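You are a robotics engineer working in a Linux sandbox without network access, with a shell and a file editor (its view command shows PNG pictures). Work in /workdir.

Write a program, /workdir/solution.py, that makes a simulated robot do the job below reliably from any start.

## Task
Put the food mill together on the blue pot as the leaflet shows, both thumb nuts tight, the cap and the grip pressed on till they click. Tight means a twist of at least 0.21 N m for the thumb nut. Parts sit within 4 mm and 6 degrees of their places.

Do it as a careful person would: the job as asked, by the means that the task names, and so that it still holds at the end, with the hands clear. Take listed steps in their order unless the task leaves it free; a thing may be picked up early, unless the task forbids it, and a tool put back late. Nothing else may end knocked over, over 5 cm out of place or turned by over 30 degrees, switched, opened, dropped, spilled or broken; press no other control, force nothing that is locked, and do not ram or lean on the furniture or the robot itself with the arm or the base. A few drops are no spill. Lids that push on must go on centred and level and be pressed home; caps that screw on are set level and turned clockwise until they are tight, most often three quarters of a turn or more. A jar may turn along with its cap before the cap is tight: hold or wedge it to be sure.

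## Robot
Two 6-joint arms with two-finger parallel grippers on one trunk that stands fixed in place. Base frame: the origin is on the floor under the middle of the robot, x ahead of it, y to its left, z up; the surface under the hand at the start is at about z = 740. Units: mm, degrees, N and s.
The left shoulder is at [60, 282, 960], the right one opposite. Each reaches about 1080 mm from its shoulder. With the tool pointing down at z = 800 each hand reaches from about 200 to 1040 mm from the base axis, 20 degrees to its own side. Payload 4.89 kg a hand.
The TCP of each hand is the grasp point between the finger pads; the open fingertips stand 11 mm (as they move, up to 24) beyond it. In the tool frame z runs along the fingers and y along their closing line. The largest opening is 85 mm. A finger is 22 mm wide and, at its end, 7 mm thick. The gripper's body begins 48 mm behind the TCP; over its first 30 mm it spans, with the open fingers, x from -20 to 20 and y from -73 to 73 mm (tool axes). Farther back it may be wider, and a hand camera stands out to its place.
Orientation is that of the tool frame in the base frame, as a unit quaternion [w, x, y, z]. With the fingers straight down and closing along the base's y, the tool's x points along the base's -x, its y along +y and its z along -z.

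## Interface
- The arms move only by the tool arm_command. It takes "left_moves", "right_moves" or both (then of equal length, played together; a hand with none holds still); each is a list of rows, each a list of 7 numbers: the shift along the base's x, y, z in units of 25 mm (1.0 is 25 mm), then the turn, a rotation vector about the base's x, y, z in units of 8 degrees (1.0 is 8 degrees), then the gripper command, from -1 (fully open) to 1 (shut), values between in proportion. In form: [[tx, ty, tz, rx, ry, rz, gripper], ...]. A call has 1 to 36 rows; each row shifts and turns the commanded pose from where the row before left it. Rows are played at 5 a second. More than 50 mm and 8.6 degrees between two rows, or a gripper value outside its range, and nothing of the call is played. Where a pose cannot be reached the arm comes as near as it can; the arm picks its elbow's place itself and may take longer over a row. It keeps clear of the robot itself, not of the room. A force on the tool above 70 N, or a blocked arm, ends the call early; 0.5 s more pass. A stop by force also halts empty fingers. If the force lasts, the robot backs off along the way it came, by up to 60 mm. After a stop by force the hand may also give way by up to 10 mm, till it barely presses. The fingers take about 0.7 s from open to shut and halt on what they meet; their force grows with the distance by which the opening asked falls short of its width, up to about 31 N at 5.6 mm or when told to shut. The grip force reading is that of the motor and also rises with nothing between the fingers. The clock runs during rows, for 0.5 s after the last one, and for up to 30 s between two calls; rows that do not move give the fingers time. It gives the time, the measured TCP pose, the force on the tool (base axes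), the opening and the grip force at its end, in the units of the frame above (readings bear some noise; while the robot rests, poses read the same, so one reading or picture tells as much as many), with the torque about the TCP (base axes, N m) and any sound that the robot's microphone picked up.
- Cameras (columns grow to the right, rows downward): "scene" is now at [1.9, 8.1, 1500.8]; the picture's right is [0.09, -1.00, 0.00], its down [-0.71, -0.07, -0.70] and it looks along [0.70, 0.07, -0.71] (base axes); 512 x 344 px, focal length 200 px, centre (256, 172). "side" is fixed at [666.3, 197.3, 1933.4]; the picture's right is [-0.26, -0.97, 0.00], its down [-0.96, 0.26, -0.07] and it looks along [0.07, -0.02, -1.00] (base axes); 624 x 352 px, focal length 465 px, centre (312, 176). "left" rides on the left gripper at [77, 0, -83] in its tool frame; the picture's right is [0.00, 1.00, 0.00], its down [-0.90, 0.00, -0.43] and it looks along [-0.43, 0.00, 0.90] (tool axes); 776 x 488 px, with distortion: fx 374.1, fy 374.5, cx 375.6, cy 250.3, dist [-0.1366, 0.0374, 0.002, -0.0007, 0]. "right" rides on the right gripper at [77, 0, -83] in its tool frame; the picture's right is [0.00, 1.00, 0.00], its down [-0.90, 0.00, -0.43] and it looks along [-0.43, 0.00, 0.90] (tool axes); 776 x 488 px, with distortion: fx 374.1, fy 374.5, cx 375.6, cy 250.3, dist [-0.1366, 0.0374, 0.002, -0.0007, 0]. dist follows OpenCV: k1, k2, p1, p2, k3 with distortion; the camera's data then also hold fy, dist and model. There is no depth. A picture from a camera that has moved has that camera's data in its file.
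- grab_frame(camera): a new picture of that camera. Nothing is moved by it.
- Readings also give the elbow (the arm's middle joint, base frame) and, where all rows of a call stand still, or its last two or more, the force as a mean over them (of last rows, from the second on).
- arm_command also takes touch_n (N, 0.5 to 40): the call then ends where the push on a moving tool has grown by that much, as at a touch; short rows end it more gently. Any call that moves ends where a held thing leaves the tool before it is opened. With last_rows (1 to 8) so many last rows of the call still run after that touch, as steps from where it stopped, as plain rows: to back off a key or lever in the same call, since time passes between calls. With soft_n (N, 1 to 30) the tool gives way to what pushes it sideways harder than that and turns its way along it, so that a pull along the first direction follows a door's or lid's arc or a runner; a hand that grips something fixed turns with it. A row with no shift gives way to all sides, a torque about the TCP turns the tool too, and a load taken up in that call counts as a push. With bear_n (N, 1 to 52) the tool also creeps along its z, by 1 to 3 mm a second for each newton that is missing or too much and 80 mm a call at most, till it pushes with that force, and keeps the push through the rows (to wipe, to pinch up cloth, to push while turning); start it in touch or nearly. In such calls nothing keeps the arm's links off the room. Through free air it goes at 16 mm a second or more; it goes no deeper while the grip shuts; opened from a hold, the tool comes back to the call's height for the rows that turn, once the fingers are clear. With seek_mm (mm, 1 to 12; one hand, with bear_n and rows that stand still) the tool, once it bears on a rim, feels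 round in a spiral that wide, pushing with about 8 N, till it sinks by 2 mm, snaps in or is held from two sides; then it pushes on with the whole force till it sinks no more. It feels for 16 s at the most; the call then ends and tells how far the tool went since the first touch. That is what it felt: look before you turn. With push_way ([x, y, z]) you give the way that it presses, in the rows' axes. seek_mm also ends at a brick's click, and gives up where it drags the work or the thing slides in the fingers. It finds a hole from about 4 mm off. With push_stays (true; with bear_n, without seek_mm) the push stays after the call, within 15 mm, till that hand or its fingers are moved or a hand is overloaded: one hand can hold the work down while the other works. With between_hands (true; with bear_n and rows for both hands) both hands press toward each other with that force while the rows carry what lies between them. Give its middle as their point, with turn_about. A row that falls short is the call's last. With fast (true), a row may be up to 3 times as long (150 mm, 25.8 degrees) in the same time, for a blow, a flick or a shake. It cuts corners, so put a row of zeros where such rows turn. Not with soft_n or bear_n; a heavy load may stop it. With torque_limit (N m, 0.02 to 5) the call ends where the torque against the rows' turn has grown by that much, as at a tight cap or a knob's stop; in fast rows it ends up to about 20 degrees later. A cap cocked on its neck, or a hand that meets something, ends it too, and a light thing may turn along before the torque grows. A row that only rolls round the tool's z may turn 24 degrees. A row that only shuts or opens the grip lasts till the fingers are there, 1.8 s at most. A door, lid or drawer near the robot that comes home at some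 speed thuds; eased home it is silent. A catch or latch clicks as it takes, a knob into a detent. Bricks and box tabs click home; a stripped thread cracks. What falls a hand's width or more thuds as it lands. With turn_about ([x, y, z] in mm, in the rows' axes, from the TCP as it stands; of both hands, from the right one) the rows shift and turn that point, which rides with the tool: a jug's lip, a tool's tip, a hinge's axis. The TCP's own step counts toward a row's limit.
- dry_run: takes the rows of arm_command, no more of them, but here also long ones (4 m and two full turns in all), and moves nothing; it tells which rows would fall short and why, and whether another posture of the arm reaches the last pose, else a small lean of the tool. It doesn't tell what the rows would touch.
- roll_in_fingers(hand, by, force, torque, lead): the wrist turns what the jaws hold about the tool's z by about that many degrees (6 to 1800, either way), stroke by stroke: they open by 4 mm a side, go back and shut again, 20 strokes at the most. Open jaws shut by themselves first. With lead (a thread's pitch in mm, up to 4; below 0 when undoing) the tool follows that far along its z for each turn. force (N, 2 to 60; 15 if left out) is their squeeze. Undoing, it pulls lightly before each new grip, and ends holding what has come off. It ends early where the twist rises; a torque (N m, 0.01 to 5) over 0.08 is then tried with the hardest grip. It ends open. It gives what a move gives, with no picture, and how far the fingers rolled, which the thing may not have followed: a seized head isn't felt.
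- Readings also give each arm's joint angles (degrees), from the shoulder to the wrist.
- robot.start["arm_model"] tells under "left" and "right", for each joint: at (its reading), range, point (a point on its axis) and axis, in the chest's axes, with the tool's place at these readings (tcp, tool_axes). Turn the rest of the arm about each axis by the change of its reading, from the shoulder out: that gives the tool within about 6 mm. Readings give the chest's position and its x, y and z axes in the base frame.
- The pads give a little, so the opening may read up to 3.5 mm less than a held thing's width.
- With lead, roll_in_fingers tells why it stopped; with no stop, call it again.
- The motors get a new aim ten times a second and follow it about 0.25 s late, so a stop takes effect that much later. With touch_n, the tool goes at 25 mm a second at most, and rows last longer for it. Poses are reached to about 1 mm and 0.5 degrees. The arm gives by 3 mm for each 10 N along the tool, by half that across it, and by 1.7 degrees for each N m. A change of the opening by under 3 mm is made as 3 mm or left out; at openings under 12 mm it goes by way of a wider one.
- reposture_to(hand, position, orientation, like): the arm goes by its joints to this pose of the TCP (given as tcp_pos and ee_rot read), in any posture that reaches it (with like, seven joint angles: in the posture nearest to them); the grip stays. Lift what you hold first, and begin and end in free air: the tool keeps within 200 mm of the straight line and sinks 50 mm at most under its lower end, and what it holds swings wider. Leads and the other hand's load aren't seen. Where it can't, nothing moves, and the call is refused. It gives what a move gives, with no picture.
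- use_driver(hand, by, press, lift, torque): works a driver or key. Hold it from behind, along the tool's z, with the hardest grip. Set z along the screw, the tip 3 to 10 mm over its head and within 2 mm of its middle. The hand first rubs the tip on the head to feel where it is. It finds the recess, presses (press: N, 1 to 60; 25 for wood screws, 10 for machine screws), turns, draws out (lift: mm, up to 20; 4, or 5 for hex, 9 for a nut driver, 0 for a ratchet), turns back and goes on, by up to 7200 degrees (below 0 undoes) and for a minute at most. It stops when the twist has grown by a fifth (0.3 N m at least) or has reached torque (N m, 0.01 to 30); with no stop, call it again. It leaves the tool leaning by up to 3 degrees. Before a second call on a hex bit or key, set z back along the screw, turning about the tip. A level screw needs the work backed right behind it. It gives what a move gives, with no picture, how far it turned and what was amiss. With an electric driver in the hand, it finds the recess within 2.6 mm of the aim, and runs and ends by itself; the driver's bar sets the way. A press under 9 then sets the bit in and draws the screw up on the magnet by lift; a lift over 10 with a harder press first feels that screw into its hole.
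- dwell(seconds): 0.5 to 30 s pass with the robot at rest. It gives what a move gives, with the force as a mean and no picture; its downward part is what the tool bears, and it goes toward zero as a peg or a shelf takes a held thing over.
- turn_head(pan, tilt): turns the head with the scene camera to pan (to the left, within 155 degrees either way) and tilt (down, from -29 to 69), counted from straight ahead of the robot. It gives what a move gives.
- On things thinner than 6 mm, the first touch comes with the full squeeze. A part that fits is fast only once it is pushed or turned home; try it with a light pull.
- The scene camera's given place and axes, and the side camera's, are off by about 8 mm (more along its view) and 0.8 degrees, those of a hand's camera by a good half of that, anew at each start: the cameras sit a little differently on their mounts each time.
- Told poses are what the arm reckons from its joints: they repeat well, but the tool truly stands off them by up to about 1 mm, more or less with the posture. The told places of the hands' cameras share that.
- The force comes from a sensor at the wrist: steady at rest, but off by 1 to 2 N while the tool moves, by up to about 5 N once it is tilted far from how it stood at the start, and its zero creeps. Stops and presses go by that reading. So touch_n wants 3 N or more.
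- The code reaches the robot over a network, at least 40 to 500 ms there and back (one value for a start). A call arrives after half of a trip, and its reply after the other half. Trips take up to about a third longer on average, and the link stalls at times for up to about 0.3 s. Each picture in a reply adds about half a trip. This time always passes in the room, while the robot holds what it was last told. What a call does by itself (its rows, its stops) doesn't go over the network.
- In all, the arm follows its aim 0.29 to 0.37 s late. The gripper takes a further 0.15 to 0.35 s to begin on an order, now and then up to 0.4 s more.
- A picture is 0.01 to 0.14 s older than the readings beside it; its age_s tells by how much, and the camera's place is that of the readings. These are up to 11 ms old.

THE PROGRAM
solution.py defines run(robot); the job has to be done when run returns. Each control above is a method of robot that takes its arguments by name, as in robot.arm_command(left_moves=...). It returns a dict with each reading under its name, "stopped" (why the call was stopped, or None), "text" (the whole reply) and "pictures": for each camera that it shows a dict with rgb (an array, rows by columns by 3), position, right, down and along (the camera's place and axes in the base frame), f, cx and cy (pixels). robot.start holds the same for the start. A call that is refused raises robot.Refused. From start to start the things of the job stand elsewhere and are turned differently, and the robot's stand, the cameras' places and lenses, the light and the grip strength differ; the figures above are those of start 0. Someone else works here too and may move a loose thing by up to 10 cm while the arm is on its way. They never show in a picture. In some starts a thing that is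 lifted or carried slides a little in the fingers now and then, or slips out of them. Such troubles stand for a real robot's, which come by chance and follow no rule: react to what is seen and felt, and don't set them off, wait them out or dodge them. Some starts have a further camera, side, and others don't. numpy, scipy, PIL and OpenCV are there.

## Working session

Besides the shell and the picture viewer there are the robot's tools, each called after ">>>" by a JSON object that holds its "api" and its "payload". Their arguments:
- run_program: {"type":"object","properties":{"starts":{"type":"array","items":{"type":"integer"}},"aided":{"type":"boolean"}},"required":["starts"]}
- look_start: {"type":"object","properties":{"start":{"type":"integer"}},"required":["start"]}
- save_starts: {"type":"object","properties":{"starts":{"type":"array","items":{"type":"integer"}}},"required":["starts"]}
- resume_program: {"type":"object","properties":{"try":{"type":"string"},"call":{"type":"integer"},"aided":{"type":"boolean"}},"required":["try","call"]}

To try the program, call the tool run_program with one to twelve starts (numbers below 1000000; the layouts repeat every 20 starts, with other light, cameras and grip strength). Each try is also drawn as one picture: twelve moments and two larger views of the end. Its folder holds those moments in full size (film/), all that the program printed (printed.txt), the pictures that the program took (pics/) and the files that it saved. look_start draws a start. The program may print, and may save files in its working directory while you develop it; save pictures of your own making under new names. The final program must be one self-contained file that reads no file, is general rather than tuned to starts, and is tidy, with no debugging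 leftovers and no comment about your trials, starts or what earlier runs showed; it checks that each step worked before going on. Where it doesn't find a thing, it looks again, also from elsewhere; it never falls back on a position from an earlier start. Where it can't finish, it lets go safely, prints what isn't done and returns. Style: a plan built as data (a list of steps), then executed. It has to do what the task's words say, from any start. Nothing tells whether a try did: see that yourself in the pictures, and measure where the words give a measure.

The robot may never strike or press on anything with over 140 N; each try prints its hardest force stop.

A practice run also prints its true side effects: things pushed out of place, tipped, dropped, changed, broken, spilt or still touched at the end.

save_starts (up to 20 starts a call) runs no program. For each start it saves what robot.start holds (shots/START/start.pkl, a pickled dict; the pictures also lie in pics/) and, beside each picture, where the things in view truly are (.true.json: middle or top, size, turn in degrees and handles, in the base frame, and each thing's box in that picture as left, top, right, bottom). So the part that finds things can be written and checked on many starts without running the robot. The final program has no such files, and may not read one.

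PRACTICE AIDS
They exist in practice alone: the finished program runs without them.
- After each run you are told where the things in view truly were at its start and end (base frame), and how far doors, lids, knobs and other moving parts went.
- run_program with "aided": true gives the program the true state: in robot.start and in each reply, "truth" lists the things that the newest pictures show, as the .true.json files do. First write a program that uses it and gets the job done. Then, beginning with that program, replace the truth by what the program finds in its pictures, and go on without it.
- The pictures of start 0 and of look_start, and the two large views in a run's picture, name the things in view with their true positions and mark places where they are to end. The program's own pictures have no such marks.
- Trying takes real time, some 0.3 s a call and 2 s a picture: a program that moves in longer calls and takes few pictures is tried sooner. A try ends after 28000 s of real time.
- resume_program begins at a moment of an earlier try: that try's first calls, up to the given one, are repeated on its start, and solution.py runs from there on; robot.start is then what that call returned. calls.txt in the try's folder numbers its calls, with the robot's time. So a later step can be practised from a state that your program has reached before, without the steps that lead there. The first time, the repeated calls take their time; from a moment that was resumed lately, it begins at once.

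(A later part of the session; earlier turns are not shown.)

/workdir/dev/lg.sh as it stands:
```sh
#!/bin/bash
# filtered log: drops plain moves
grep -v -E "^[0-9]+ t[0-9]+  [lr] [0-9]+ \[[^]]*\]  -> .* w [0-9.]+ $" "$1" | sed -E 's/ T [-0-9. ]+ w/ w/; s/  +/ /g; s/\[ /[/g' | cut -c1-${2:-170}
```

```bash
cd /workdir; cat /tmp/a.txt; dev/lg.sh runs/013_start0/log.txt
```

```text
0: fir:L [0 0 0] bow:L dis:L swe:R70 swe:L spr:R45 spr:L col:L45 col:L FAIL:bar no way to take the crank aside fir:R65 fir:R45 FAIL:first nut no clear way (15s) sec:R65 sec:L55 sec:L cra:R45 cra:L cap:R55 cap:L gri:L 33s
4: dis:R15 spr:L fir:L pot:L [-10 0 -10] bow:L dis:L swe:R swe:R70 swe:L spr:L45 spr:R55 spr:L col:R col:R45 col:L FAIL:bar FAIL:first nut sec:R45 sec:L55 sec:L cra:R55 cra:L cap:R45 cap:L gri:R gri:L 26s
8: dis:R35 spr:L col:L fir:L gri:L45 pot:L [-30 0 -20] bow:L dis:L swe:R70 swe:L cra:R cra:R cra:R cra:R cra:R cra:R FAIL:spring col:L45 col:L gri:R sec:L FAIL:bar fir:L45 fir:L45 fir:L (11s) sec:L45 sec:R45 sec:L (18s) cra:L45 cra:L cap:R45 cap:L gri:L 52s
13: [0 0 0] bow:L dis:L swe:R swe:R70 swe:L spr:L spr:L45 spr:L col:R15 col:L45 col:L (17s) sec:L FAIL:bar FAIL:first nut sec:R45 sec:R45 sec:L (46s) cra:R45 cra:L cap:L15 cap:L45 cap:L gri:L 82s
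0: fir:L [0 0 0] bow:L dis:L swe:R70 swe:L spr:R45 spr:L col:L45 col:L gri:L45 FAIL:bar fir:R45 fir:L sec:L sec:L45 sec:L (18s) cra:R45 cra:L cap:L45 cap:R45 cap:L gri:R61 gri:R45 gri:L (14s) 53s
4: dis:R15 spr:L fir:L pot:L [-10 0 -10] bow:L dis:L swe:R swe:R70 swe:L spr:L45 spr:R55 spr:L col:R col:R45 col:L sec:R FAIL:bar fir:L fir:L45 fir:L sec:R45 sec:L cra:L cra:R45 cra:L cap:R45 cap:L45 cap:L FAIL:grip 31s
194 look left 
196 look left 
 fit pot (797.9 226.3 740.0 y-89.5 l0.0) moved [0.8 1.6 0. 0. 0. 1.3] sup 0.72
 fit bowl (802.2 224.0 788.6 y-94.3 l0.0) moved [3. -0.2 0.4 0. 0. -1.4] sup 0.89
== place crank 
== look_for crank 
199 look right crank[610.0, 4.0, 758.0] y143.0 t0
201 look right crank[610.0, 4.0, 758.0] y143.0 t0
203 look right crank[610.0, 4.0, 758.0] y143.0 t0
 sightings 0.72(637.5 -17.6 740.0 y142.8 l0.0) 0.53(636.9 -18.3 758.5 y146.1 l165.6) 0.45(581.7 24.1 740.0 y-36.5 l0.0)
== found {'crank': '(637.5 -17.6 740.0 y142.8 l0.0)'} cpu 6
== take crank tilt 0
206 look left crank[610.0, 4.0, 758.0] y143.0 t0
 fit crank (637.2 -17.0 740.0 y142.8 l0.0) moved [-0.3 0.7 0. 0. 0. -0.1] sup 0.92
208 t803 l 12 [0 1 -56] touch_n=6 -> [637.6 -17.2 766.6] F [0.2 -0.2 0.3] w 43.9 
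210 t806 l 5 [0 0 70] -> [638. -17.5 779.5] F [0. 0.2 -0.1] w 25.2 row 3: the force on the tool passed its limit at 70 N (the readings are from after the stop)
== SETBACK in place : stopped in row 3 (left hand): the force on the tool passed its limit at 70 N (the readings are from after the stop); the commanded pose is now the m
== recover 
== SETBACK in recover : the crank slipped out of the fingers
== recover 
== place crank 
== look_for crank 
216 look right crank[612.0, 3.0, 758.0] y142.0 t0
218 look right crank[612.0, 3.0, 758.0] y142.0 t0
220 look right crank[612.0, 3.0, 758.0] y142.0 t0
 sightings 0.79(638.8 -18.2 740.0 y141.8 l0.0) 0.52(638.5 -18.7 758.5 y144.2 l165.6) 0.46(584.2 24.6 740.0 y-38.0 l0.0)
== found {'crank': '(638.8 -18.2 740.0 y141.8 l0.0)'} cpu 6
== take crank tilt 0
223 look left crank[612.0, 3.0, 758.0] y142.0 t0
 fit crank (638.5 -17.3 740.0 y141.9 l0.0) moved [-0.3 0.9 0. 0. 0. 0.1] sup 0.91
225 t843 l 12 [-1 0 -56] touch_n=6 -> [638.2 -17.2 765.3] F [-0.2 -0.3 0.3] w 43.9 
== lower crank 
== line_up crank 
229 look left crank[799.0, 191.0, 947.0] y-94.0 t0
 fit crank (801.2 226.0 928.9 y-94.0 l0.8) moved [-0.3 0.6 1. -0.5 0.7 0.2] sup 0.89
 fit bowl (802.6 224.0 788.6 y-94.2 l0.0) moved [0.3 -0.1 0. 0. 0. 0.1] sup 0.90
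 fit sweeper (802.1 224.0 794.9 y-91.7 l0.1) moved [-0.5 0. 0. 0. -0.1 2.5] sup 0.96
== line_up -> (802.0 223.1 909.7 y-92.0 l179.0)
230 t854 l 3 [0 -2 -11] touch_n=8 -> [801.9 222.3 942.8] F [-0.4 -0.2 -0.1] w 24.1 
231 t859 l 19 [0 1 -36] touch_n=5 -> [802.2 222.7 910.9] F [-0.1 -0.1 0.4] w 24.1 row 19: TOUCH
== check crank 
235 look left crank[801.0, 188.0, 901.0] y-92.0 t5
237 look left crank[801.0, 188.0, 901.0] y-92.0 t5
 fit pot (799.4 226.1 740.0 y-90.3 l0.0) moved [1.5 -0.2 0. 0. 0. -0.8] sup 0.61
 fit bowl (802.0 224.4 788.3 y-94.2 l0.0) moved [-0.6 0.5 -0.3 0. 0. -0. ] sup 0.90
 fit crank (802.5 224.4 884.5 y-92.5 l3.2) moved [1. -0. 0.1 3.1 -0.5 -0.8] sup 0.89
== check -> [1. -0. 0.1 3.1 -0.5 -0.8]
== place cap 
== take cap tilt 0
239 look left cap[558.0, -102.0, 749.0] y-36.0 t0
 fit cap (557.6 -101.1 740.0 y-0.9 l0.0) moved [-0.6 0.3 0. 0. 0. -0.9] sup 0.88
241 t878 l 12 [0 0 -55] touch_n=6 -> [558.1 -101.5 767.5] F [-0.2 0. 0.2] w 42.0 
== lower cap 
== line_up cap 
245 look left cap[801.0, 223.0, 942.0] y-8.0 t0
 fit cap (800.4 223.9 932.4 y-92.0 l0.2) moved [-0.2 -0.1 0.2 -0. 0.1 0. ] sup 0.88
 fit bowl (801.8 224.2 788.6 y-94.4 l0.0) moved [-0.2 -0.2 0.2 0. 0. -0.2] sup 0.94
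 fit sweeper (801.3 224.3 794.9 y-91.9 l0.1) moved [-0.1 0. -0. 0.1 0.1 0. ] sup 0.88
== line_up -> (801.6 224.1 927.1 y178.1 l179.8)
246 t889 l 3 [1 0 -15] touch_n=8 -> [802.1 223.5 944.2] F [0. -0.3 0.3] w 22.0 
247 t892 l 9 [-1 1 -16] touch_n=5 -> [801.5 224.1 929.9] F [-0.3 -0.5 0.6] w 22.0 row 9: TOUCH
== check cap 
251 look left cap[802.0, 224.0, 912.0] y-8.0 t1
253 look left cap[802.0, 224.0, 912.0] y-8.0 t1
 fit pot (799.6 223.2 740.0 y-90.3 l0.0) moved [0.2 -3. 0. 0. 0. -0. ] sup 0.70
 fit bowl (802.3 224.1 788.3 y-94.4 l0.0) moved [0.5 -0.1 -0.3 0. 0. 0. ] sup 0.85
 fit cap (801.8 224.8 901.6 y-91.8 l0.3) moved [-0.1 0.9 -2.7 0.2 -0. 0. ] sup 0.71
== SETBACK in check : the cap does not sit right
== recover 
== place cap 
== take cap tilt 0
255 look left cap[802.0, 224.0, 912.0] y-8.0 t1
 fit cap (800.2 224.8 904.3 y-91.2 l0.1) moved [-1.7 0.9 0. 0. -0. 0.7] sup 0.82
257 t909 l 12 [-1 1 -55] touch_n=6 -> [799.6 225.5 931.4] F [-0.3 -0.3 0.3] w 42.0 
== lower cap 
== line_up cap 
261 look left cap[804.0, 225.0, 945.0] y-12.0 t1
 fit cap (802.8 225.2 935.9 y-91.7 l2.2) moved [2. -0.2 3.4 -0.1 -2. -0. ] sup 0.82
 fit bowl (801.7 224.0 788.8 y-94.4 l0.0) moved [-0.6 -0.1 0.5 0. 0. -0. ] sup 0.92
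 fit sweeper (801.2 224.1 795.1 y-91.7 l0.1) moved [0.1 0. 0. -0. -0. 0.2] sup 0.90
== line_up -> (800.2 223.9 928.3 y178.3 l178.0)
262 t916 l 4 [0 -1 -18] touch_n=8 -> [800.6 223.7 944.9] F [0.2 0. 0. ] w 21.6 
263 t918 l 8 [0 0 -16] touch_n=5 -> [800.5 224. 931.6] F [0. -0.6 0.9] w 21.6 row 8: TOUCH
== check cap 
267 look left cap[802.0, 224.0, 912.0] y-11.0 t0
269 look left cap[802.0, 224.0, 912.0] y-11.0 t0
 fit pot (799.5 223.0 740.0 y-90.3 l0.0) moved [-0.1 -0.2 0. 0. 0. 0. ] sup 0.69
 fit bowl (802.1 224.3 788.3 y-94.3 l0.0) moved [0.5 0.3 -0.5 0. 0. 0.1] sup 0.93
 fit cap (802.1 224.5 901.6 y-91.5 l0.6) moved [-0.1 0. -2.2 0.4 0.2 0. ] sup 0.75
== SETBACK in check : the cap does not sit right
== recover 
== place cap 
== take cap tilt 0
271 look left cap[802.0, 224.0, 912.0] y-11.0 t0
 fit cap (801.1 224.3 903.8 y-92.1 l0.1) moved [-1.1 -0.1 0. 0. 0. -0.5] sup 0.80
273 t935 l 12 [-1 0 -56] touch_n=6 -> [801.1 224.5 930.1] F [-0.1 -0.2 0.4] w 42.4 
== lower cap 
== line_up cap 
277 look left cap[803.0, 224.0, 944.0] y-11.0 t1
 fit cap (801.6 224.7 934.9 y-91.5 l1.1) moved [1. 0.2 3.8 0.2 -1.1 0. ] sup 0.83
 fit bowl (801.7 224.1 788.5 y-94.3 l0.0) moved [-0.4 -0.2 0.2 0. 0. -0. ] sup 0.93
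 fit sweeper (801.3 224.2 794.8 y-91.7 l0.1) moved [0. 0. -0. -0. -0. -0.1] sup 0.91
== line_up -> (801.3 224.1 927.0 y178.3 l178.8)
278 t943 l 4 [0 -1 -17] touch_n=8 -> [801.9 223.8 944.7] F [0.3 -0.1 0. ] w 21.6 
279 t945 l 9 [-1 0 -17] touch_n=5 -> [801.2 223.9 930.2] F [-0.2 0.2 3.8] w 21.6 
== check cap 
283 look left cap[802.0, 224.0, 912.0] y-15.0 t0
285 look left cap[802.0, 224.0, 912.0] y-15.0 t0
 fit pot (799.6 222.8 740.0 y-90.4 l0.0) moved [0.1 -0.2 0. 0. 0. -0.1] sup 0.72
 fit bowl (802.0 224.3 788.4 y-94.3 l0.0) moved [0.3 0.1 -0.2 0. 0. 0. ] sup 0.93
 fit cap (801.6 224.4 901.7 y-91.6 l0.6) moved [-0.7 -0.1 -2.4 0.3 0.4 0. ] sup 0.76
== SETBACK in check : the cap does not sit right
== recover 
== place cap 
== take cap tilt 0
287 look left cap[802.0, 224.0, 912.0] y-15.0 t0
 fit cap (800.5 224.5 904.1 y-92.3 l0.1) moved [-1.8 -0. 0. -0. 0. -0.7] sup 0.77
289 t962 l 12 [0 1 -56] touch_n=6 -> [800.5 224.3 930.8] F [0. -0.1 0.3] w 42.4 
== lower cap 
== line_up cap 
293 look left cap[804.0, 225.0, 944.0] y-16.0 t1
 fit cap (802.9 225.6 935.0 y-91.9 l1.3) moved [1.1 0.2 3.5 0.1 -1.1 0. ] sup 0.80
 fit bowl (801.9 224.2 788.7 y-94.1 l0.0) moved [-0.1 -0.1 0.3 0. 0. 0.2] sup 0.91
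 fit sweeper (801.5 224.3 795.0 y-91.7 l0.1) moved [-0. -0. 0. 0. 0. -0.2] sup 0.90
== line_up -> (801.5 224.2 927.6 y178.4 l178.9)
294 t969 l 4 [-1 -1 -17] touch_n=8 -> [801.7 223.1 945.8] F [-0.1 -0.1 0. ] w 21.6 
295 t972 l 9 [0 1 -17] touch_n=5 -> [801.7 224.3 930.5] F [0. 0.2 4.3] w 21.6 
== check cap 
299 look left cap[802.0, 224.0, 912.0] y-15.0 t0
301 look left cap[802.0, 224.0, 912.0] y-15.0 t0
 fit pot (799.7 223.1 740.0 y-90.4 l0.0) moved [0.1 0.3 0. 0. 0. -0. ] sup 0.73
 fit bowl (802.2 224.4 788.3 y-94.3 l0.0) moved [0.3 0.2 -0.4 0. 0. -0.2] sup 0.94
 fit cap (802.4 224.6 901.6 y-92.5 l0.8) moved [-0.3 -0.4 -1.6 0.4 0.5 0. ] sup 0.77
== SETBACK in check : the cap does not sit right
== recover 
== place cap 
== take cap tilt 0
303 look left cap[802.0, 224.0, 912.0] y-15.0 t0
 fit cap (801.5 224.2 903.3 y-92.5 l0.1) moved [-1.2 -0.8 0. -0. -0. -0. ] sup 0.76
305 t989 l 12 [0 0 -55] touch_n=6 -> [801.4 224. 929.8] F [-0.1 0.1 0. ] w 41.6 
== lower cap 
== line_up cap 
309 look left cap[804.0, 225.0, 944.0] y-15.0 t0
 fit cap (802.7 225.0 935.4 y-91.9 l1.3) moved [1. 0.5 3.5 0.3 -0.9 -0. ] sup 0.84
 fit bowl (801.8 224.3 788.7 y-94.3 l0.0) moved [-0.4 -0.1 0.4 0. 0. -0. ] sup 0.93
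 fit sweeper (801.4 224.3 795.0 y-91.8 l0.1) moved [0. -0. 0. 0. 0. 0.1] sup 0.90
== line_up -> (801.8 224.4 926.8 y177.6 l179.0)
310 t996 l 4 [-1 -1 -18] touch_n=8 -> [802.1 224.5 943.6] F [0. 0.1 0.1] w 21.6 
311 t998 l 8 [0 0 -16] touch_n=5 -> [802.5 224.2 937.9] F [-0.9 -0.4 1.3] w 21.6 row 7: TOUCH
312 t1000 l 2 [0 0 0] bear_n=8 seek_mm=4 -> [802.7 224.5 930.2] F [-0.5 -0.3 1. ] w 21.6 the left tool went since the first touch: [0.4, 0.1, -7.5]|row 2: it sank and bea
313 t1002 l 2 [0 0 -2] touch_n=5 -> [802.7 224.6 930.2] F [-0.9 -0.4 1.2] w 21.6 row 2: TOUCH
== check cap 
317 look left cap[802.0, 224.0, 912.0] y-16.0 t0
319 look left cap[802.0, 224.0, 912.0] y-16.0 t0
 fit pot (799.6 223.2 740.0 y-90.4 l0.0) moved [-0. 0.1 0. 0. 0. 0.1] sup 0.68
 fit bowl (802.1 224.5 788.5 y-94.2 l0.0) moved [0.2 0.2 -0.2 0. 0. 0.1] sup 0.92
 fit cap (802.0 224.4 901.5 y-91.4 l0.6) moved [-0.6 -0.9 -2. 0.4 0.3 0. ] sup 0.73
== SETBACK in check : the cap does not sit right
== recover 
== place cap 
== take cap tilt 0
321 look left cap[802.0, 224.0, 912.0] y-16.0 t0
 fit cap (801.2 224.4 903.6 y-92.1 l0.1) moved [-1.5 -0.9 0. -0. 0. -0.7] sup 0.76
323 t1018 l 11 [0 0 -55] touch_n=6 -> [801.7 224.1 930.9] F [0. -0.3 -0.1] w 42.0 
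== lower cap 
== line_up cap 
327 look left cap[803.0, 225.0, 944.0] y-15.0 t1
 fit cap (801.5 225.7 934.7 y-91.9 l0.8) moved [0.4 0.7 2.7 0.5 -0.3 -0. ] sup 0.83
 fit bowl (801.6 224.4 788.6 y-94.5 l0.0) moved [-0.5 -0.1 0.1 0. 0. -0.3] sup 0.92
 fit sweeper (801.3 224.5 794.9 y-91.8 l0.2) moved [0.1 0. -0. 0. 0. 0.2] sup 0.90
== line_up -> (802.1 224.7 927.8 y178.5 l179.5)
328 t1025 l 4 [0 -1 -17] touch_n=8 -> [802.8 224.1 945.6] F [-0.4 -0.1 -0.3] w 21.6 
329 t1028 l 9 [-1 1 -17] touch_n=5 -> [802.2 224.6 931.1] F [-0.1 -0.4 1.1] w 21.6 row 9: TOUCH
== check cap 
333 look left cap[802.0, 224.0, 912.0] y-15.0 t0
335 look left cap[802.0, 224.0, 912.0] y-15.0 t0
 fit pot (799.6 223.3 740.0 y-90.4 l0.0) moved [-0. 0.2 0. 0. 0. -0. ] sup 0.72
 fit bowl (801.9 224.6 788.3 y-94.1 l0.0) moved [0.3 0.2 -0.3 0. 0. 0.4] sup 0.83
 fit cap (802.0 224.6 901.3 y-89.3 l0.8) moved [-1.2 -1. -1.5 0. 0.7 -0. ] sup 0.75
== SETBACK in check : the cap does not sit right
#### FAILED ('place', 'cap') the cap does not sit right
== recover 
```

```bash
cd /workdir; ls -la . src dev; wc -l src/*.py
```

```text
.:
total 132
drwxr-xr-x  8 agent agent  4096 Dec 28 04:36 .
drwxr-xr-x 22 root  root   4096 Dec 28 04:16 ..
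drwxr-xr-x  2 agent agent  4096 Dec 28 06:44 dev
drwxr-xr-x  2 agent agent  4096 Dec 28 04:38 pics
drwxr-xr-x 37 agent agent  4096 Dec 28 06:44 runs
drwxr-xr-x 22 agent agent  4096 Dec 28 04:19 shots
-rw-r--r--  1 agent agent 95937 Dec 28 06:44 solution.py
drwxr-xr-x  2 agent agent  4096 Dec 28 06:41 src
drwxr-xr-x  3 agent agent  4096 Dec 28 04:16 start0

dev:
total 216
drwxr-xr-x 2 agent agent   4096 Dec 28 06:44 .
drwxr-xr-x 8 agent agent   4096 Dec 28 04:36 ..
-rw-r--r-- 1 agent agent   2193 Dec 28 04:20 base0.py
-rwxr-xr-x 1 agent agent    197 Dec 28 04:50 build.sh
-rw-r--r-- 1 agent agent 102785 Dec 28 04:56 cal.pkl
-rw-r--r-- 1 agent agent   1230 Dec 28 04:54 cal.py
-rw-r--r-- 1 agent agent   1935 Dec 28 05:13 det.py
-rw-r--r-- 1 agent agent   4674 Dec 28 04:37 dims.pkl
-rw-r--r-- 1 agent agent   4742 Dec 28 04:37 dims.py
-rw-r--r-- 1 agent agent   2545 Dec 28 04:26 dv.py
-rw-r--r-- 1 agent agent   3411 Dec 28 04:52 ld.py
-rwxr-xr-x 1 agent agent    196 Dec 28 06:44 lg.sh
-rw-r--r-- 1 agent agent    615 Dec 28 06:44 mk.py
-rw-r--r-- 1 agent agent    873 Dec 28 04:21 mont.py
-rw-r--r-- 1 agent agent    745 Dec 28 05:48 plot.py
-rw-r--r-- 1 agent agent    332 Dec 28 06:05 r8.py
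-rw-r--r-- 1 agent agent   4531 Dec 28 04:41 shapes_param.py
-rw-r--r-- 1 agent agent   3305 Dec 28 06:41 simplan.py
-rw-r--r-- 1 agent agent   6262 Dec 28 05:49 tables.pkl
-rw-r--r-- 1 agent agent   1152 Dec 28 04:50 x_collect.py
-rw-r--r-- 1 agent agent   5613 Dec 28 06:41 x_log.py
-rw-r--r-- 1 agent agent    631 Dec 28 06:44 x_run.py
-rw-r--r-- 1 agent agent    531 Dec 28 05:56 x_t1.py
-rw-r--r-- 1 agent agent   1770 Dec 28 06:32 x_t2.py

src:
total 104
drwxr-xr-x 2 agent agent  4096 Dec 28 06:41 .
drwxr-xr-x 8 agent agent  4096 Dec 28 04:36 ..
-rw-r--r-- 1 agent agent 11185 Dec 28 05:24 10_geometry.py
-rw-r--r-- 1 agent agent  4711 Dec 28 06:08 20_shapes.py
-rw-r--r-- 1 agent agent 13330 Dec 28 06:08 30_fit.py
-rw-r--r-- 1 agent agent  8983 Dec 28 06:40 40_find.py
-rw-r--r-- 1 agent agent  6560 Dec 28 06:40 50_hand.py
-rw-r--r-- 1 agent agent 12485 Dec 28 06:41 60_plan.py
-rw-r--r-- 1 agent agent 19110 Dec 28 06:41 70_work.py
-rw-r--r-- 1 agent agent  1462 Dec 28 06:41 80_run.py
  282 src/10_geometry.py
   96 src/20_shapes.py
  258 src/30_fit.py
  161 src/40_find.py
  135 src/50_hand.py
  236 src/60_plan.py
  411 src/70_work.py
   52 src/80_run.py
 1631 total
```

```bash
cd /workdir; cat src/10_geometry.py src/20_shapes.py
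```

```text
import functools
import itertools
import math
from typing import NamedTuple

import cv2
import numpy as np
from scipy import ndimage
from scipy.optimize import least_squares
from scipy.spatial import ConvexHull, cKDTree
from scipy.spatial.transform import Rotation


# ----------------------------------------------------------------------------------------------
# Poses: 4 x 4 matrices, in mm; angles are in degrees
# ----------------------------------------------------------------------------------------------

def shift(x=0.0, y=0.0, z=0.0):
    pose = np.eye(4)
    pose[:3, 3] = x, y, z
    return pose


def turn(x=0.0, y=0.0, z=0.0):
    """The turn by a rotation vector."""
    pose = np.eye(4)
    pose[:3, :3] = cv2.Rodrigues(np.radians([x, y, z], dtype=float))[0]
    return pose


def inv(pose):
    return np.linalg.inv(pose)


def apply(pose, points):
    return np.asarray(points, float) @ pose[:3, :3].T + pose[:3, 3]


def unit(vectors):
    return vectors / (np.linalg.norm(vectors, axis=-1, keepdims=True) + 1e-12)


def wrap(angle):
    return (angle + 180.0) % 360.0 - 180.0


def heading(pose, axis=0):
    return math.degrees(math.atan2(pose[1, axis], pose[0, axis]))


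def lean(pose):
    """The angle between a pose's z and the vertical."""
    return math.degrees(math.acos(np.clip(pose[2, 2], -1, 1)))


def offset(start, end):
    """The shift and the rotation vector that lead from one pose to another."""
    spin = Rotation.from_matrix(end[:3, :3] @ start[:3, :3].T).as_rotvec(degrees=True)
    return np.r_[end[:3, 3] - start[:3, 3], spin]


def nudged(pose, step):
    """The pose after a shift and a turn about its own origin; undoes offset()."""
    moved = turn(*step[3:]) @ pose
    moved[:3, 3] = pose[:3, 3] + step[:3]
    return moved


def raised(pose, height):
    return shift(z=height) @ pose


def apart(a, b):
    """The level distance between two poses."""
    return math.hypot(*(a[:2, 3] - b[:2, 3]))


# ----------------------------------------------------------------------------------------------
# Solids. Each tells its edges as seen from an eye, which rays it blocks, how far points are from
# it, and gives points spread over its surface.
# ----------------------------------------------------------------------------------------------

CREASE, OUTLINE = 0.4, 1.0      # how much an edge inside a silhouette counts, and one on it
SKIN = 0.4                      # a ray is not blocked by the surface that it starts from


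def spaced(a, b, step):
    """From a to b, both included, in steps no longer than `step`."""
    return np.linspace(a, b, 1 + max(1, math.ceil(np.linalg.norm(np.subtract(b, a)) / step)))


def line(a, b, step):
    a, b = np.asarray(a, float), np.asarray(b, float)
    count = max(1, round(np.linalg.norm(b - a) / step))
    share = (np.arange(count)[:, None] + 0.5) / count
    return a + share * (b - a), np.tile(unit(b - a), (count, 1))


def stack(curves):
    points, tangents, weights = zip(*curves)
    weights = [np.broadcast_to(w, len(p)) for w, p in zip(weights, points)]
    return np.vstack(points), np.vstack(tangents), np.concatenate(weights)


class Box:
    def __init__(self, xs, ys, zs, at=np.eye(4), drawn=True):
        self.low, self.high = np.array([sorted(xs), sorted(ys), sorted(zs)], float).T
        self.at, self.drawn = at, drawn

    def edges(self, eye, step):
        facing = np.array([eye < self.low, eye > self.high])
        bounds = np.array([self.low, self.high])
        curves = []
        for axis in range(3):
            u, v = (axis + 1) % 3, (axis + 2) % 3
            for i, j in ((0, 0), (0, 1), (1, 0), (1, 1)):
                ends = bounds.copy()
                ends[:, u], ends[:, v] = bounds[i, u], bounds[j, v]
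                lit = int(facing[i, u]) + int(facing[j, v])
                curves.append((*line(*ends, step), (0.0, OUTLINE, CREASE)[lit]))
        return stack(curves)

    def blocks(self, starts, ways):
        ways = np.where(np.abs(ways) < 1e-9, 1e-9, ways)
        a, b = (self.low - starts) / ways, (self.high - starts) / ways
        enter, leave = np.minimum(a, b).max(1), np.maximum(a, b).min(1)
        return (leave > SKIN) & (leave > enter + 0.05)

    def gap(self, points):
        beyond = np.maximum(self.low - points, points - self.high)
        return np.linalg.norm(np.maximum(beyond, 0), axis=-1)

    def surface(self, step):
        axes = [spaced(low, high, step) for low, high in zip(self.low, self.high)]
        points = np.stack(np.meshgrid(*axes), -1).reshape(-1, 3)
        return points[((points == self.low) | (points == self.high)).any(1)]


class Lathe:
    """A turned solid. Its section is a loop of (radius, height) that runs up the outer side."""

    def __init__(self, section, at=np.eye(4), drawn=True):
        self.at, self.drawn = at, drawn
        self.a = np.array(section, float)
        self.b = np.roll(self.a, -1, 0)
        self.normals = unit((self.b - self.a)[:, ::-1] * [1, -1])

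    def edges(self, eye, step):
        away, bearing = math.hypot(eye[0], eye[1]) + 1e-9, math.atan2(eye[1], eye[0])
        curves = []
        for k, ((r, z), (r2, z2)) in enumerate(zip(self.a, self.b)):
            before, after = self.normals[k - 1], self.normals[k]
            if r > 0:
                count = max(8, round(2 * math.pi * r / step))
                angle = np.arange(count) * 2 * math.pi / count
                cos, sin = np.cos(angle), np.sin(angle)
                sight = np.c_[eye[0] * cos + eye[1] * sin - r, np.full(count, eye[2] - z)]
                lit = (sight @ before > 0).astype(int) + (sight @ after > 0)
                weight = np.array([0.0, OUTLINE, CREASE * (before @ after < 0.8)])[lit]
                curves.append((np.c_[r * cos, r * sin, np.full(count, z)],
                               np.c_[-sin, cos, np.zeros(count)], weight))
            if abs(after[0]) > 1e-3 and max(r, r2) > 0:
                cos = (r - after[1] * (eye[2] - z) / after[0]) / away
                for side in (-1, 1):
                    angle = bearing + side * math.acos(np.clip(cos, -1, 1))
                    out = np.array([math.cos(angle), math.sin(angle)])
                    seen = abs(cos) < 1 and after[0] > 0
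                    curves.append((*line([*out * r, z], [*out * r2, z2], step), OUTLINE * seen))
        return stack(curves)

    def blocks(self, starts, ways):
        hit = np.zeros(len(starts), bool)
        rise = np.where(np.abs(ways[:, 2]) < 1e-9, 1e-9, ways[:, 2])
        for (r, z), (r2, z2) in zip(self.a, self.b):
            if z == z2:
                t = (z - starts[:, 2]) / rise
                radius = np.linalg.norm(starts[:, :2] + t[:, None] * ways[:, :2], axis=1)
                hit |= (t > SKIN) & (radius > min(r, r2)) & (radius < max(r, r2))
            elif max(r, r2) > 0:
                slope = (r2 - r) / (z2 - z)
                here = r + slope * (starts[:, 2] - z)
                a = (ways[:, :2] ** 2).sum(1) - (slope * rise) ** 2 + 1e-12
                b = (starts[:, :2] * ways[:, :2]).sum(1) - here * slope * rise
                root = b * b - a * ((starts[:, :2] ** 2).sum(1) - here ** 2)
                for side in (-1, 1):
                    t = (side * np.sqrt(np.abs(root)) - b) / a
                    share = (starts[:, 2] + t * rise - z) / (z2 - z)
                    hit |= (root > 1e-6) & (t > SKIN) & (share > 0) & (share < 1)
        return hit

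    def gap(self, points):
        flat = np.stack([np.hypot(points[..., 0], points[..., 1]), points[..., 2]], -1)[..., None, :]
        along = self.b - self.a
        share = np.clip(((flat - self.a) * along).sum(-1) / (along ** 2).sum(-1), 0, 1)
        return np.linalg.norm(flat - self.a - share[..., None] * along, axis=-1).min(-1)

    def surface(self, step):
        rings = []
        for r, z in np.vstack([spaced(a, b, step)[:-1] for a, b in zip(self.a, self.b)]):
            angle = np.linspace(0, 2 * math.pi, 2 + round(2 * math.pi * r / step))[:-1]
            rings.append(np.c_[r * np.cos(angle), r * np.sin(angle), np.full(len(angle), z)])
        return np.vstack(rings)


class Blade(Lathe):
    """A spiral plate that climbs from `low` to `high` over `sweep` degrees, starting at x."""

    def __init__(self, inner, outer, low, high, sweep):
        super().__init__([(inner, 0), (outer, 0), (outer, high), (inner, high)])
        self.inner, self.outer, self.low, self.high = inner, outer, low, high
        self.sweep = math.radians(sweep)

    def point(self, radius, angle):
        height = self.low + (self.high - self.low) * angle / self.sweep
        return np.stack([radius * np.cos(angle), radius * np.sin(angle), height], -1)

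    def edges(self, eye, step):
        angle = np.linspace(0, self.sweep, round(self.outer * self.sweep / step))
        rim = self.point(self.outer, angle)
        curves = [(rim, unit(self.point(self.outer, angle + 1e-3) - rim), OUTLINE)]
        for end in (0.0, self.sweep):
            ends = self.point(self.inner, end), self.point(self.outer, end)
            curves.append((*line(*ends, step), OUTLINE))
        return stack(curves)

    def blocks(self, starts, ways):
        hit = np.zeros(len(starts), bool)
        rise = np.where(np.abs(ways[:, 2]) < 1e-9, 1e-9, ways[:, 2])
        for height in np.linspace(self.low, self.high, 12):
            t = (height - starts[:, 2]) / rise
            x, y = (starts[:, :2] + t[:, None] * ways[:, :2]).T
            angle, radius = np.arctan2(y, x) % (2 * math.pi), np.hypot(x, y)
            level = np.abs(self.point(1.0, angle)[:, 2] - height) < 1.3
            hit |= (t > 5) & level & (radius < self.outer) & (angle < self.sweep)
        return hit

    def surface(self, step):
        return np.vstack([self.point(r, spaced(0.0, self.sweep, step / r))
                          for r in spaced(self.inner, self.outer, step)])


class Lines:
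    """Straight edges that are always in sight, with no body behind them."""
    at, drawn = np.eye(4), True

    def __init__(self, ends):
        self.ends = ends

    def edges(self, eye, step):
        return stack([(*line(a, b, step), OUTLINE) for a, b in self.ends])

    def blocks(self, starts, ways):
        return np.zeros(len(starts), bool)

    def surface(self, step):
        return np.vstack([spaced(a, b, step) for a, b in self.ends])


def rod(radius, low, high, **more):
    return Lathe([(0, low), (radius, low), (radius, high), (0, high)], **more)


def tube(inner, outer, height, **more):
    return Lathe([(inner, 0), (outer, 0), (outer, height), (inner, height)], **more)


def surface(solids, step):
    return np.vstack([apply(solid.at, solid.surface(step)) for solid in solids])


def blocked(solids, pose, points, eye):
    """Which of the points do these solids, standing at `pose`, hide from the eye?"""
    hidden = np.zeros(len(points), bool)
    for solid in solids:
        back = inv(pose @ solid.at)
        starts = apply(back, points)
        hidden |= solid.blocks(starts, unit(apply(back, eye) - starts))
    return hidden


def gap(solids, pose, points):
    return np.min([solid.gap(apply(inv(pose @ solid.at), points)) for solid in solids], 0)


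# ----------------------------------------------------------------------------------------------
# The shapes of the hand and of the things. A part's origin is under its axis, at its foot.
# ----------------------------------------------------------------------------------------------

TABLE = 740.0
OPEN = 85.2
SIDES = (-1, 1)
TOLD_MOUNT = shift(76.9, 0, -83.8) @ turn(y=-25.53) @ turn(z=90)     # the camera, in the tool's frame


def tip_reach(width):
    """How far the fingertips stand beyond the TCP at an opening."""
    return math.sqrt(57.15 ** 2 - (width / 2 - 5.2) ** 2) - 32.6


def pad_outline(shank):
    """The sharp edges of the open fingers in their camera; of the outer ones, `shank` mm."""
    ends = []
    for side in SIDES:
        inner, outer = side * 43.06, side * 49.73
        ends += [((-11.07, inner, -25), (-11.07, inner, 7.5)), ((-7, inner, 11.5), (7, inner, 11.5)),
                 ((10.3, inner + side, 9.6), (10.3, outer - side, 9.6)),
                 ((11.07, outer, 7.5), (11.07, outer, 7.5 - shank))]
    return [Lines(ends)]


def hand_solids(width):
    """What of the hand its own camera sees, a little oversize."""
    tip, half = tip_reach(width), width / 2
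    solids = [Box((-30, 30), (-75, 75), (-80, -47))]
    for side in SIDES:
        for wide, near, far, back, front in ((11.7, -0.3, 8, tip - 38, tip + 1.2),
                                             (9, 7, 17, tip - 40, tip - 8),
                                             (19, -0.3, 42, -50, tip - 37)):
            solids.append(Box((-wide, wide), (side * (half + near), side * (half + far)), (back, front)))
    return solids


@functools.cache
def hand_balls(width):
    """The whole hand as balls: rows of centre and radius."""
    tip, half = tip_reach(width), width / 2
    chains = [((0, 0, -105), (0, 0, -240), 44), ((77, 0, -88), (35, 0, -150), 25),
              ((-50, 0, -135), (-50, 0, -200), 32)]
    for side in SIDES:
        pad, knuckle = side * (half + 3.7), side * (54 + 0.16 * half)
        chains += [((x, pad, tip - 4), (x, pad, tip - 36), 4.2) for x in (-7, 0, 7)]
        chains += [((x, side * (half + 8), tip - 47), (x, side * 13, -78), 10) for x in (-10, 10)]
        chains += [((0, side * (half + 8), tip - 20), (0, side * (half + 11), tip - 42), 8),
                   ((0, side * (half + 22), tip - 51), (0, knuckle, -64 - 0.56 * half), 12)]
    return np.array([(*centre, radius) for a, b, radius in chains for centre in spaced(a, b, 1.2 * radius)])


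def along_x(y, z):
    return shift(0, y, z) @ turn(y=90)


def along_y(x, z):
    return shift(x, 0, z) @ turn(x=-90)


SHAPES = {
    "leaflet": [Box((-210, 210), (0, 323), (-0.5, 0), at=shift(z=1.5) @ turn(x=55))],
    "pot": [
        Lathe([(0, 0), (85, 0), (88.5, 6), (89.5, 85), (86.5, 85), (86.5, 9), (82, 3), (0, 3)]),
        *[rod(4.5, -24, 24, at=along_y(124 * side, 72)) for side in SIDES],
        *[rod(4.5, *sorted((88 * side, 113 * side)), at=along_x(35 * y, 72))
          for side in SIDES for y in SIDES],
        *[rod(5, -8, 8, drawn=False, at=shift(119 * x, 30 * y, 72) @ turn(z=45 * x * y) @ turn(x=90))
          for x in SIDES for y in SIDES]],
    "bowl": [
        Lathe([(53, 0), (63, 0), (84, 36.7), (96.2, 36.7), (96.2, 39.8), (84.2, 39.8), (99.1, 80.5),
               (95.7, 80.5), (81, 40), (60.7, 7), (60.7, 3.5), (53, 3.5)]),
        *[Box((99 * side, 123 * side), (-13.7, 13.7), (76, 80)) for side in SIDES],
        *[rod(3, 80, 101, at=shift(110 * side)) for side in SIDES],
        Box((-8, 8), (-114, -95), (64, 72), drawn=False),
        Lathe([(0, -188), (8.6, -188), (11.6, -183), (11.6, -124), (8.5, -114), (0, -114)], at=along_y(0, 68.5))],
    "disc": [Lathe([(0, 0), (59.7, 0), (59.7, 2.8), (6, 2.8), (6, 20), (4, 23), (0, 23)])],
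    "sweeper": [
        Lathe([(0, 0), (17, 0), (17, 30), (14, 34.2), (4.95, 34.2), (4.95, 89), (0, 89)]),
        Box((-3.35, 3.35), (-3.35, 3.35), (89, 106)), rod(2.5, 106, 117), Blade(17, 56, 3, 25.2, 332)],
    "spring": [tube(7.4, 9.5, 28)],
    "collar": [tube(5.85, 14, 11.3)],
    "bar": [
        Box((-124, 124), (-12, 12), (0, 10)), tube(5.8, 12, 16),
        *[rod(3.87, 9.99, 10, at=shift(110 * side)) for side in SIDES]],
    "nut": [Lathe([(4, 0), (9, 0), (9, 6), (15.1, 6), (15.1, 15.7), (13.6, 17), (4, 17)])],
    "crank": [
        Box((-12, 12), (-12, 12), (0, 16)), Box((12, 81.5), (-8.4, 8.4), (0.4, 9.5)),
        rod(4, 9.5, 36, at=shift(70)), Box((-3.86, 3.86), (-3.86, 3.86), (15.99, 16))],
    "grip": [Lathe([(4, 0), (12, 0), (12, 28), (15.6, 32.5), (15.6, 39.3), (13.1, 43.2), (0, 46),
                    (0, 26), (4, 26)])],
    "cap": [Lathe([(0, 0), (10.9, 0), (10.9, 14.7), (8, 17.1), (0, 19)])],
}
```

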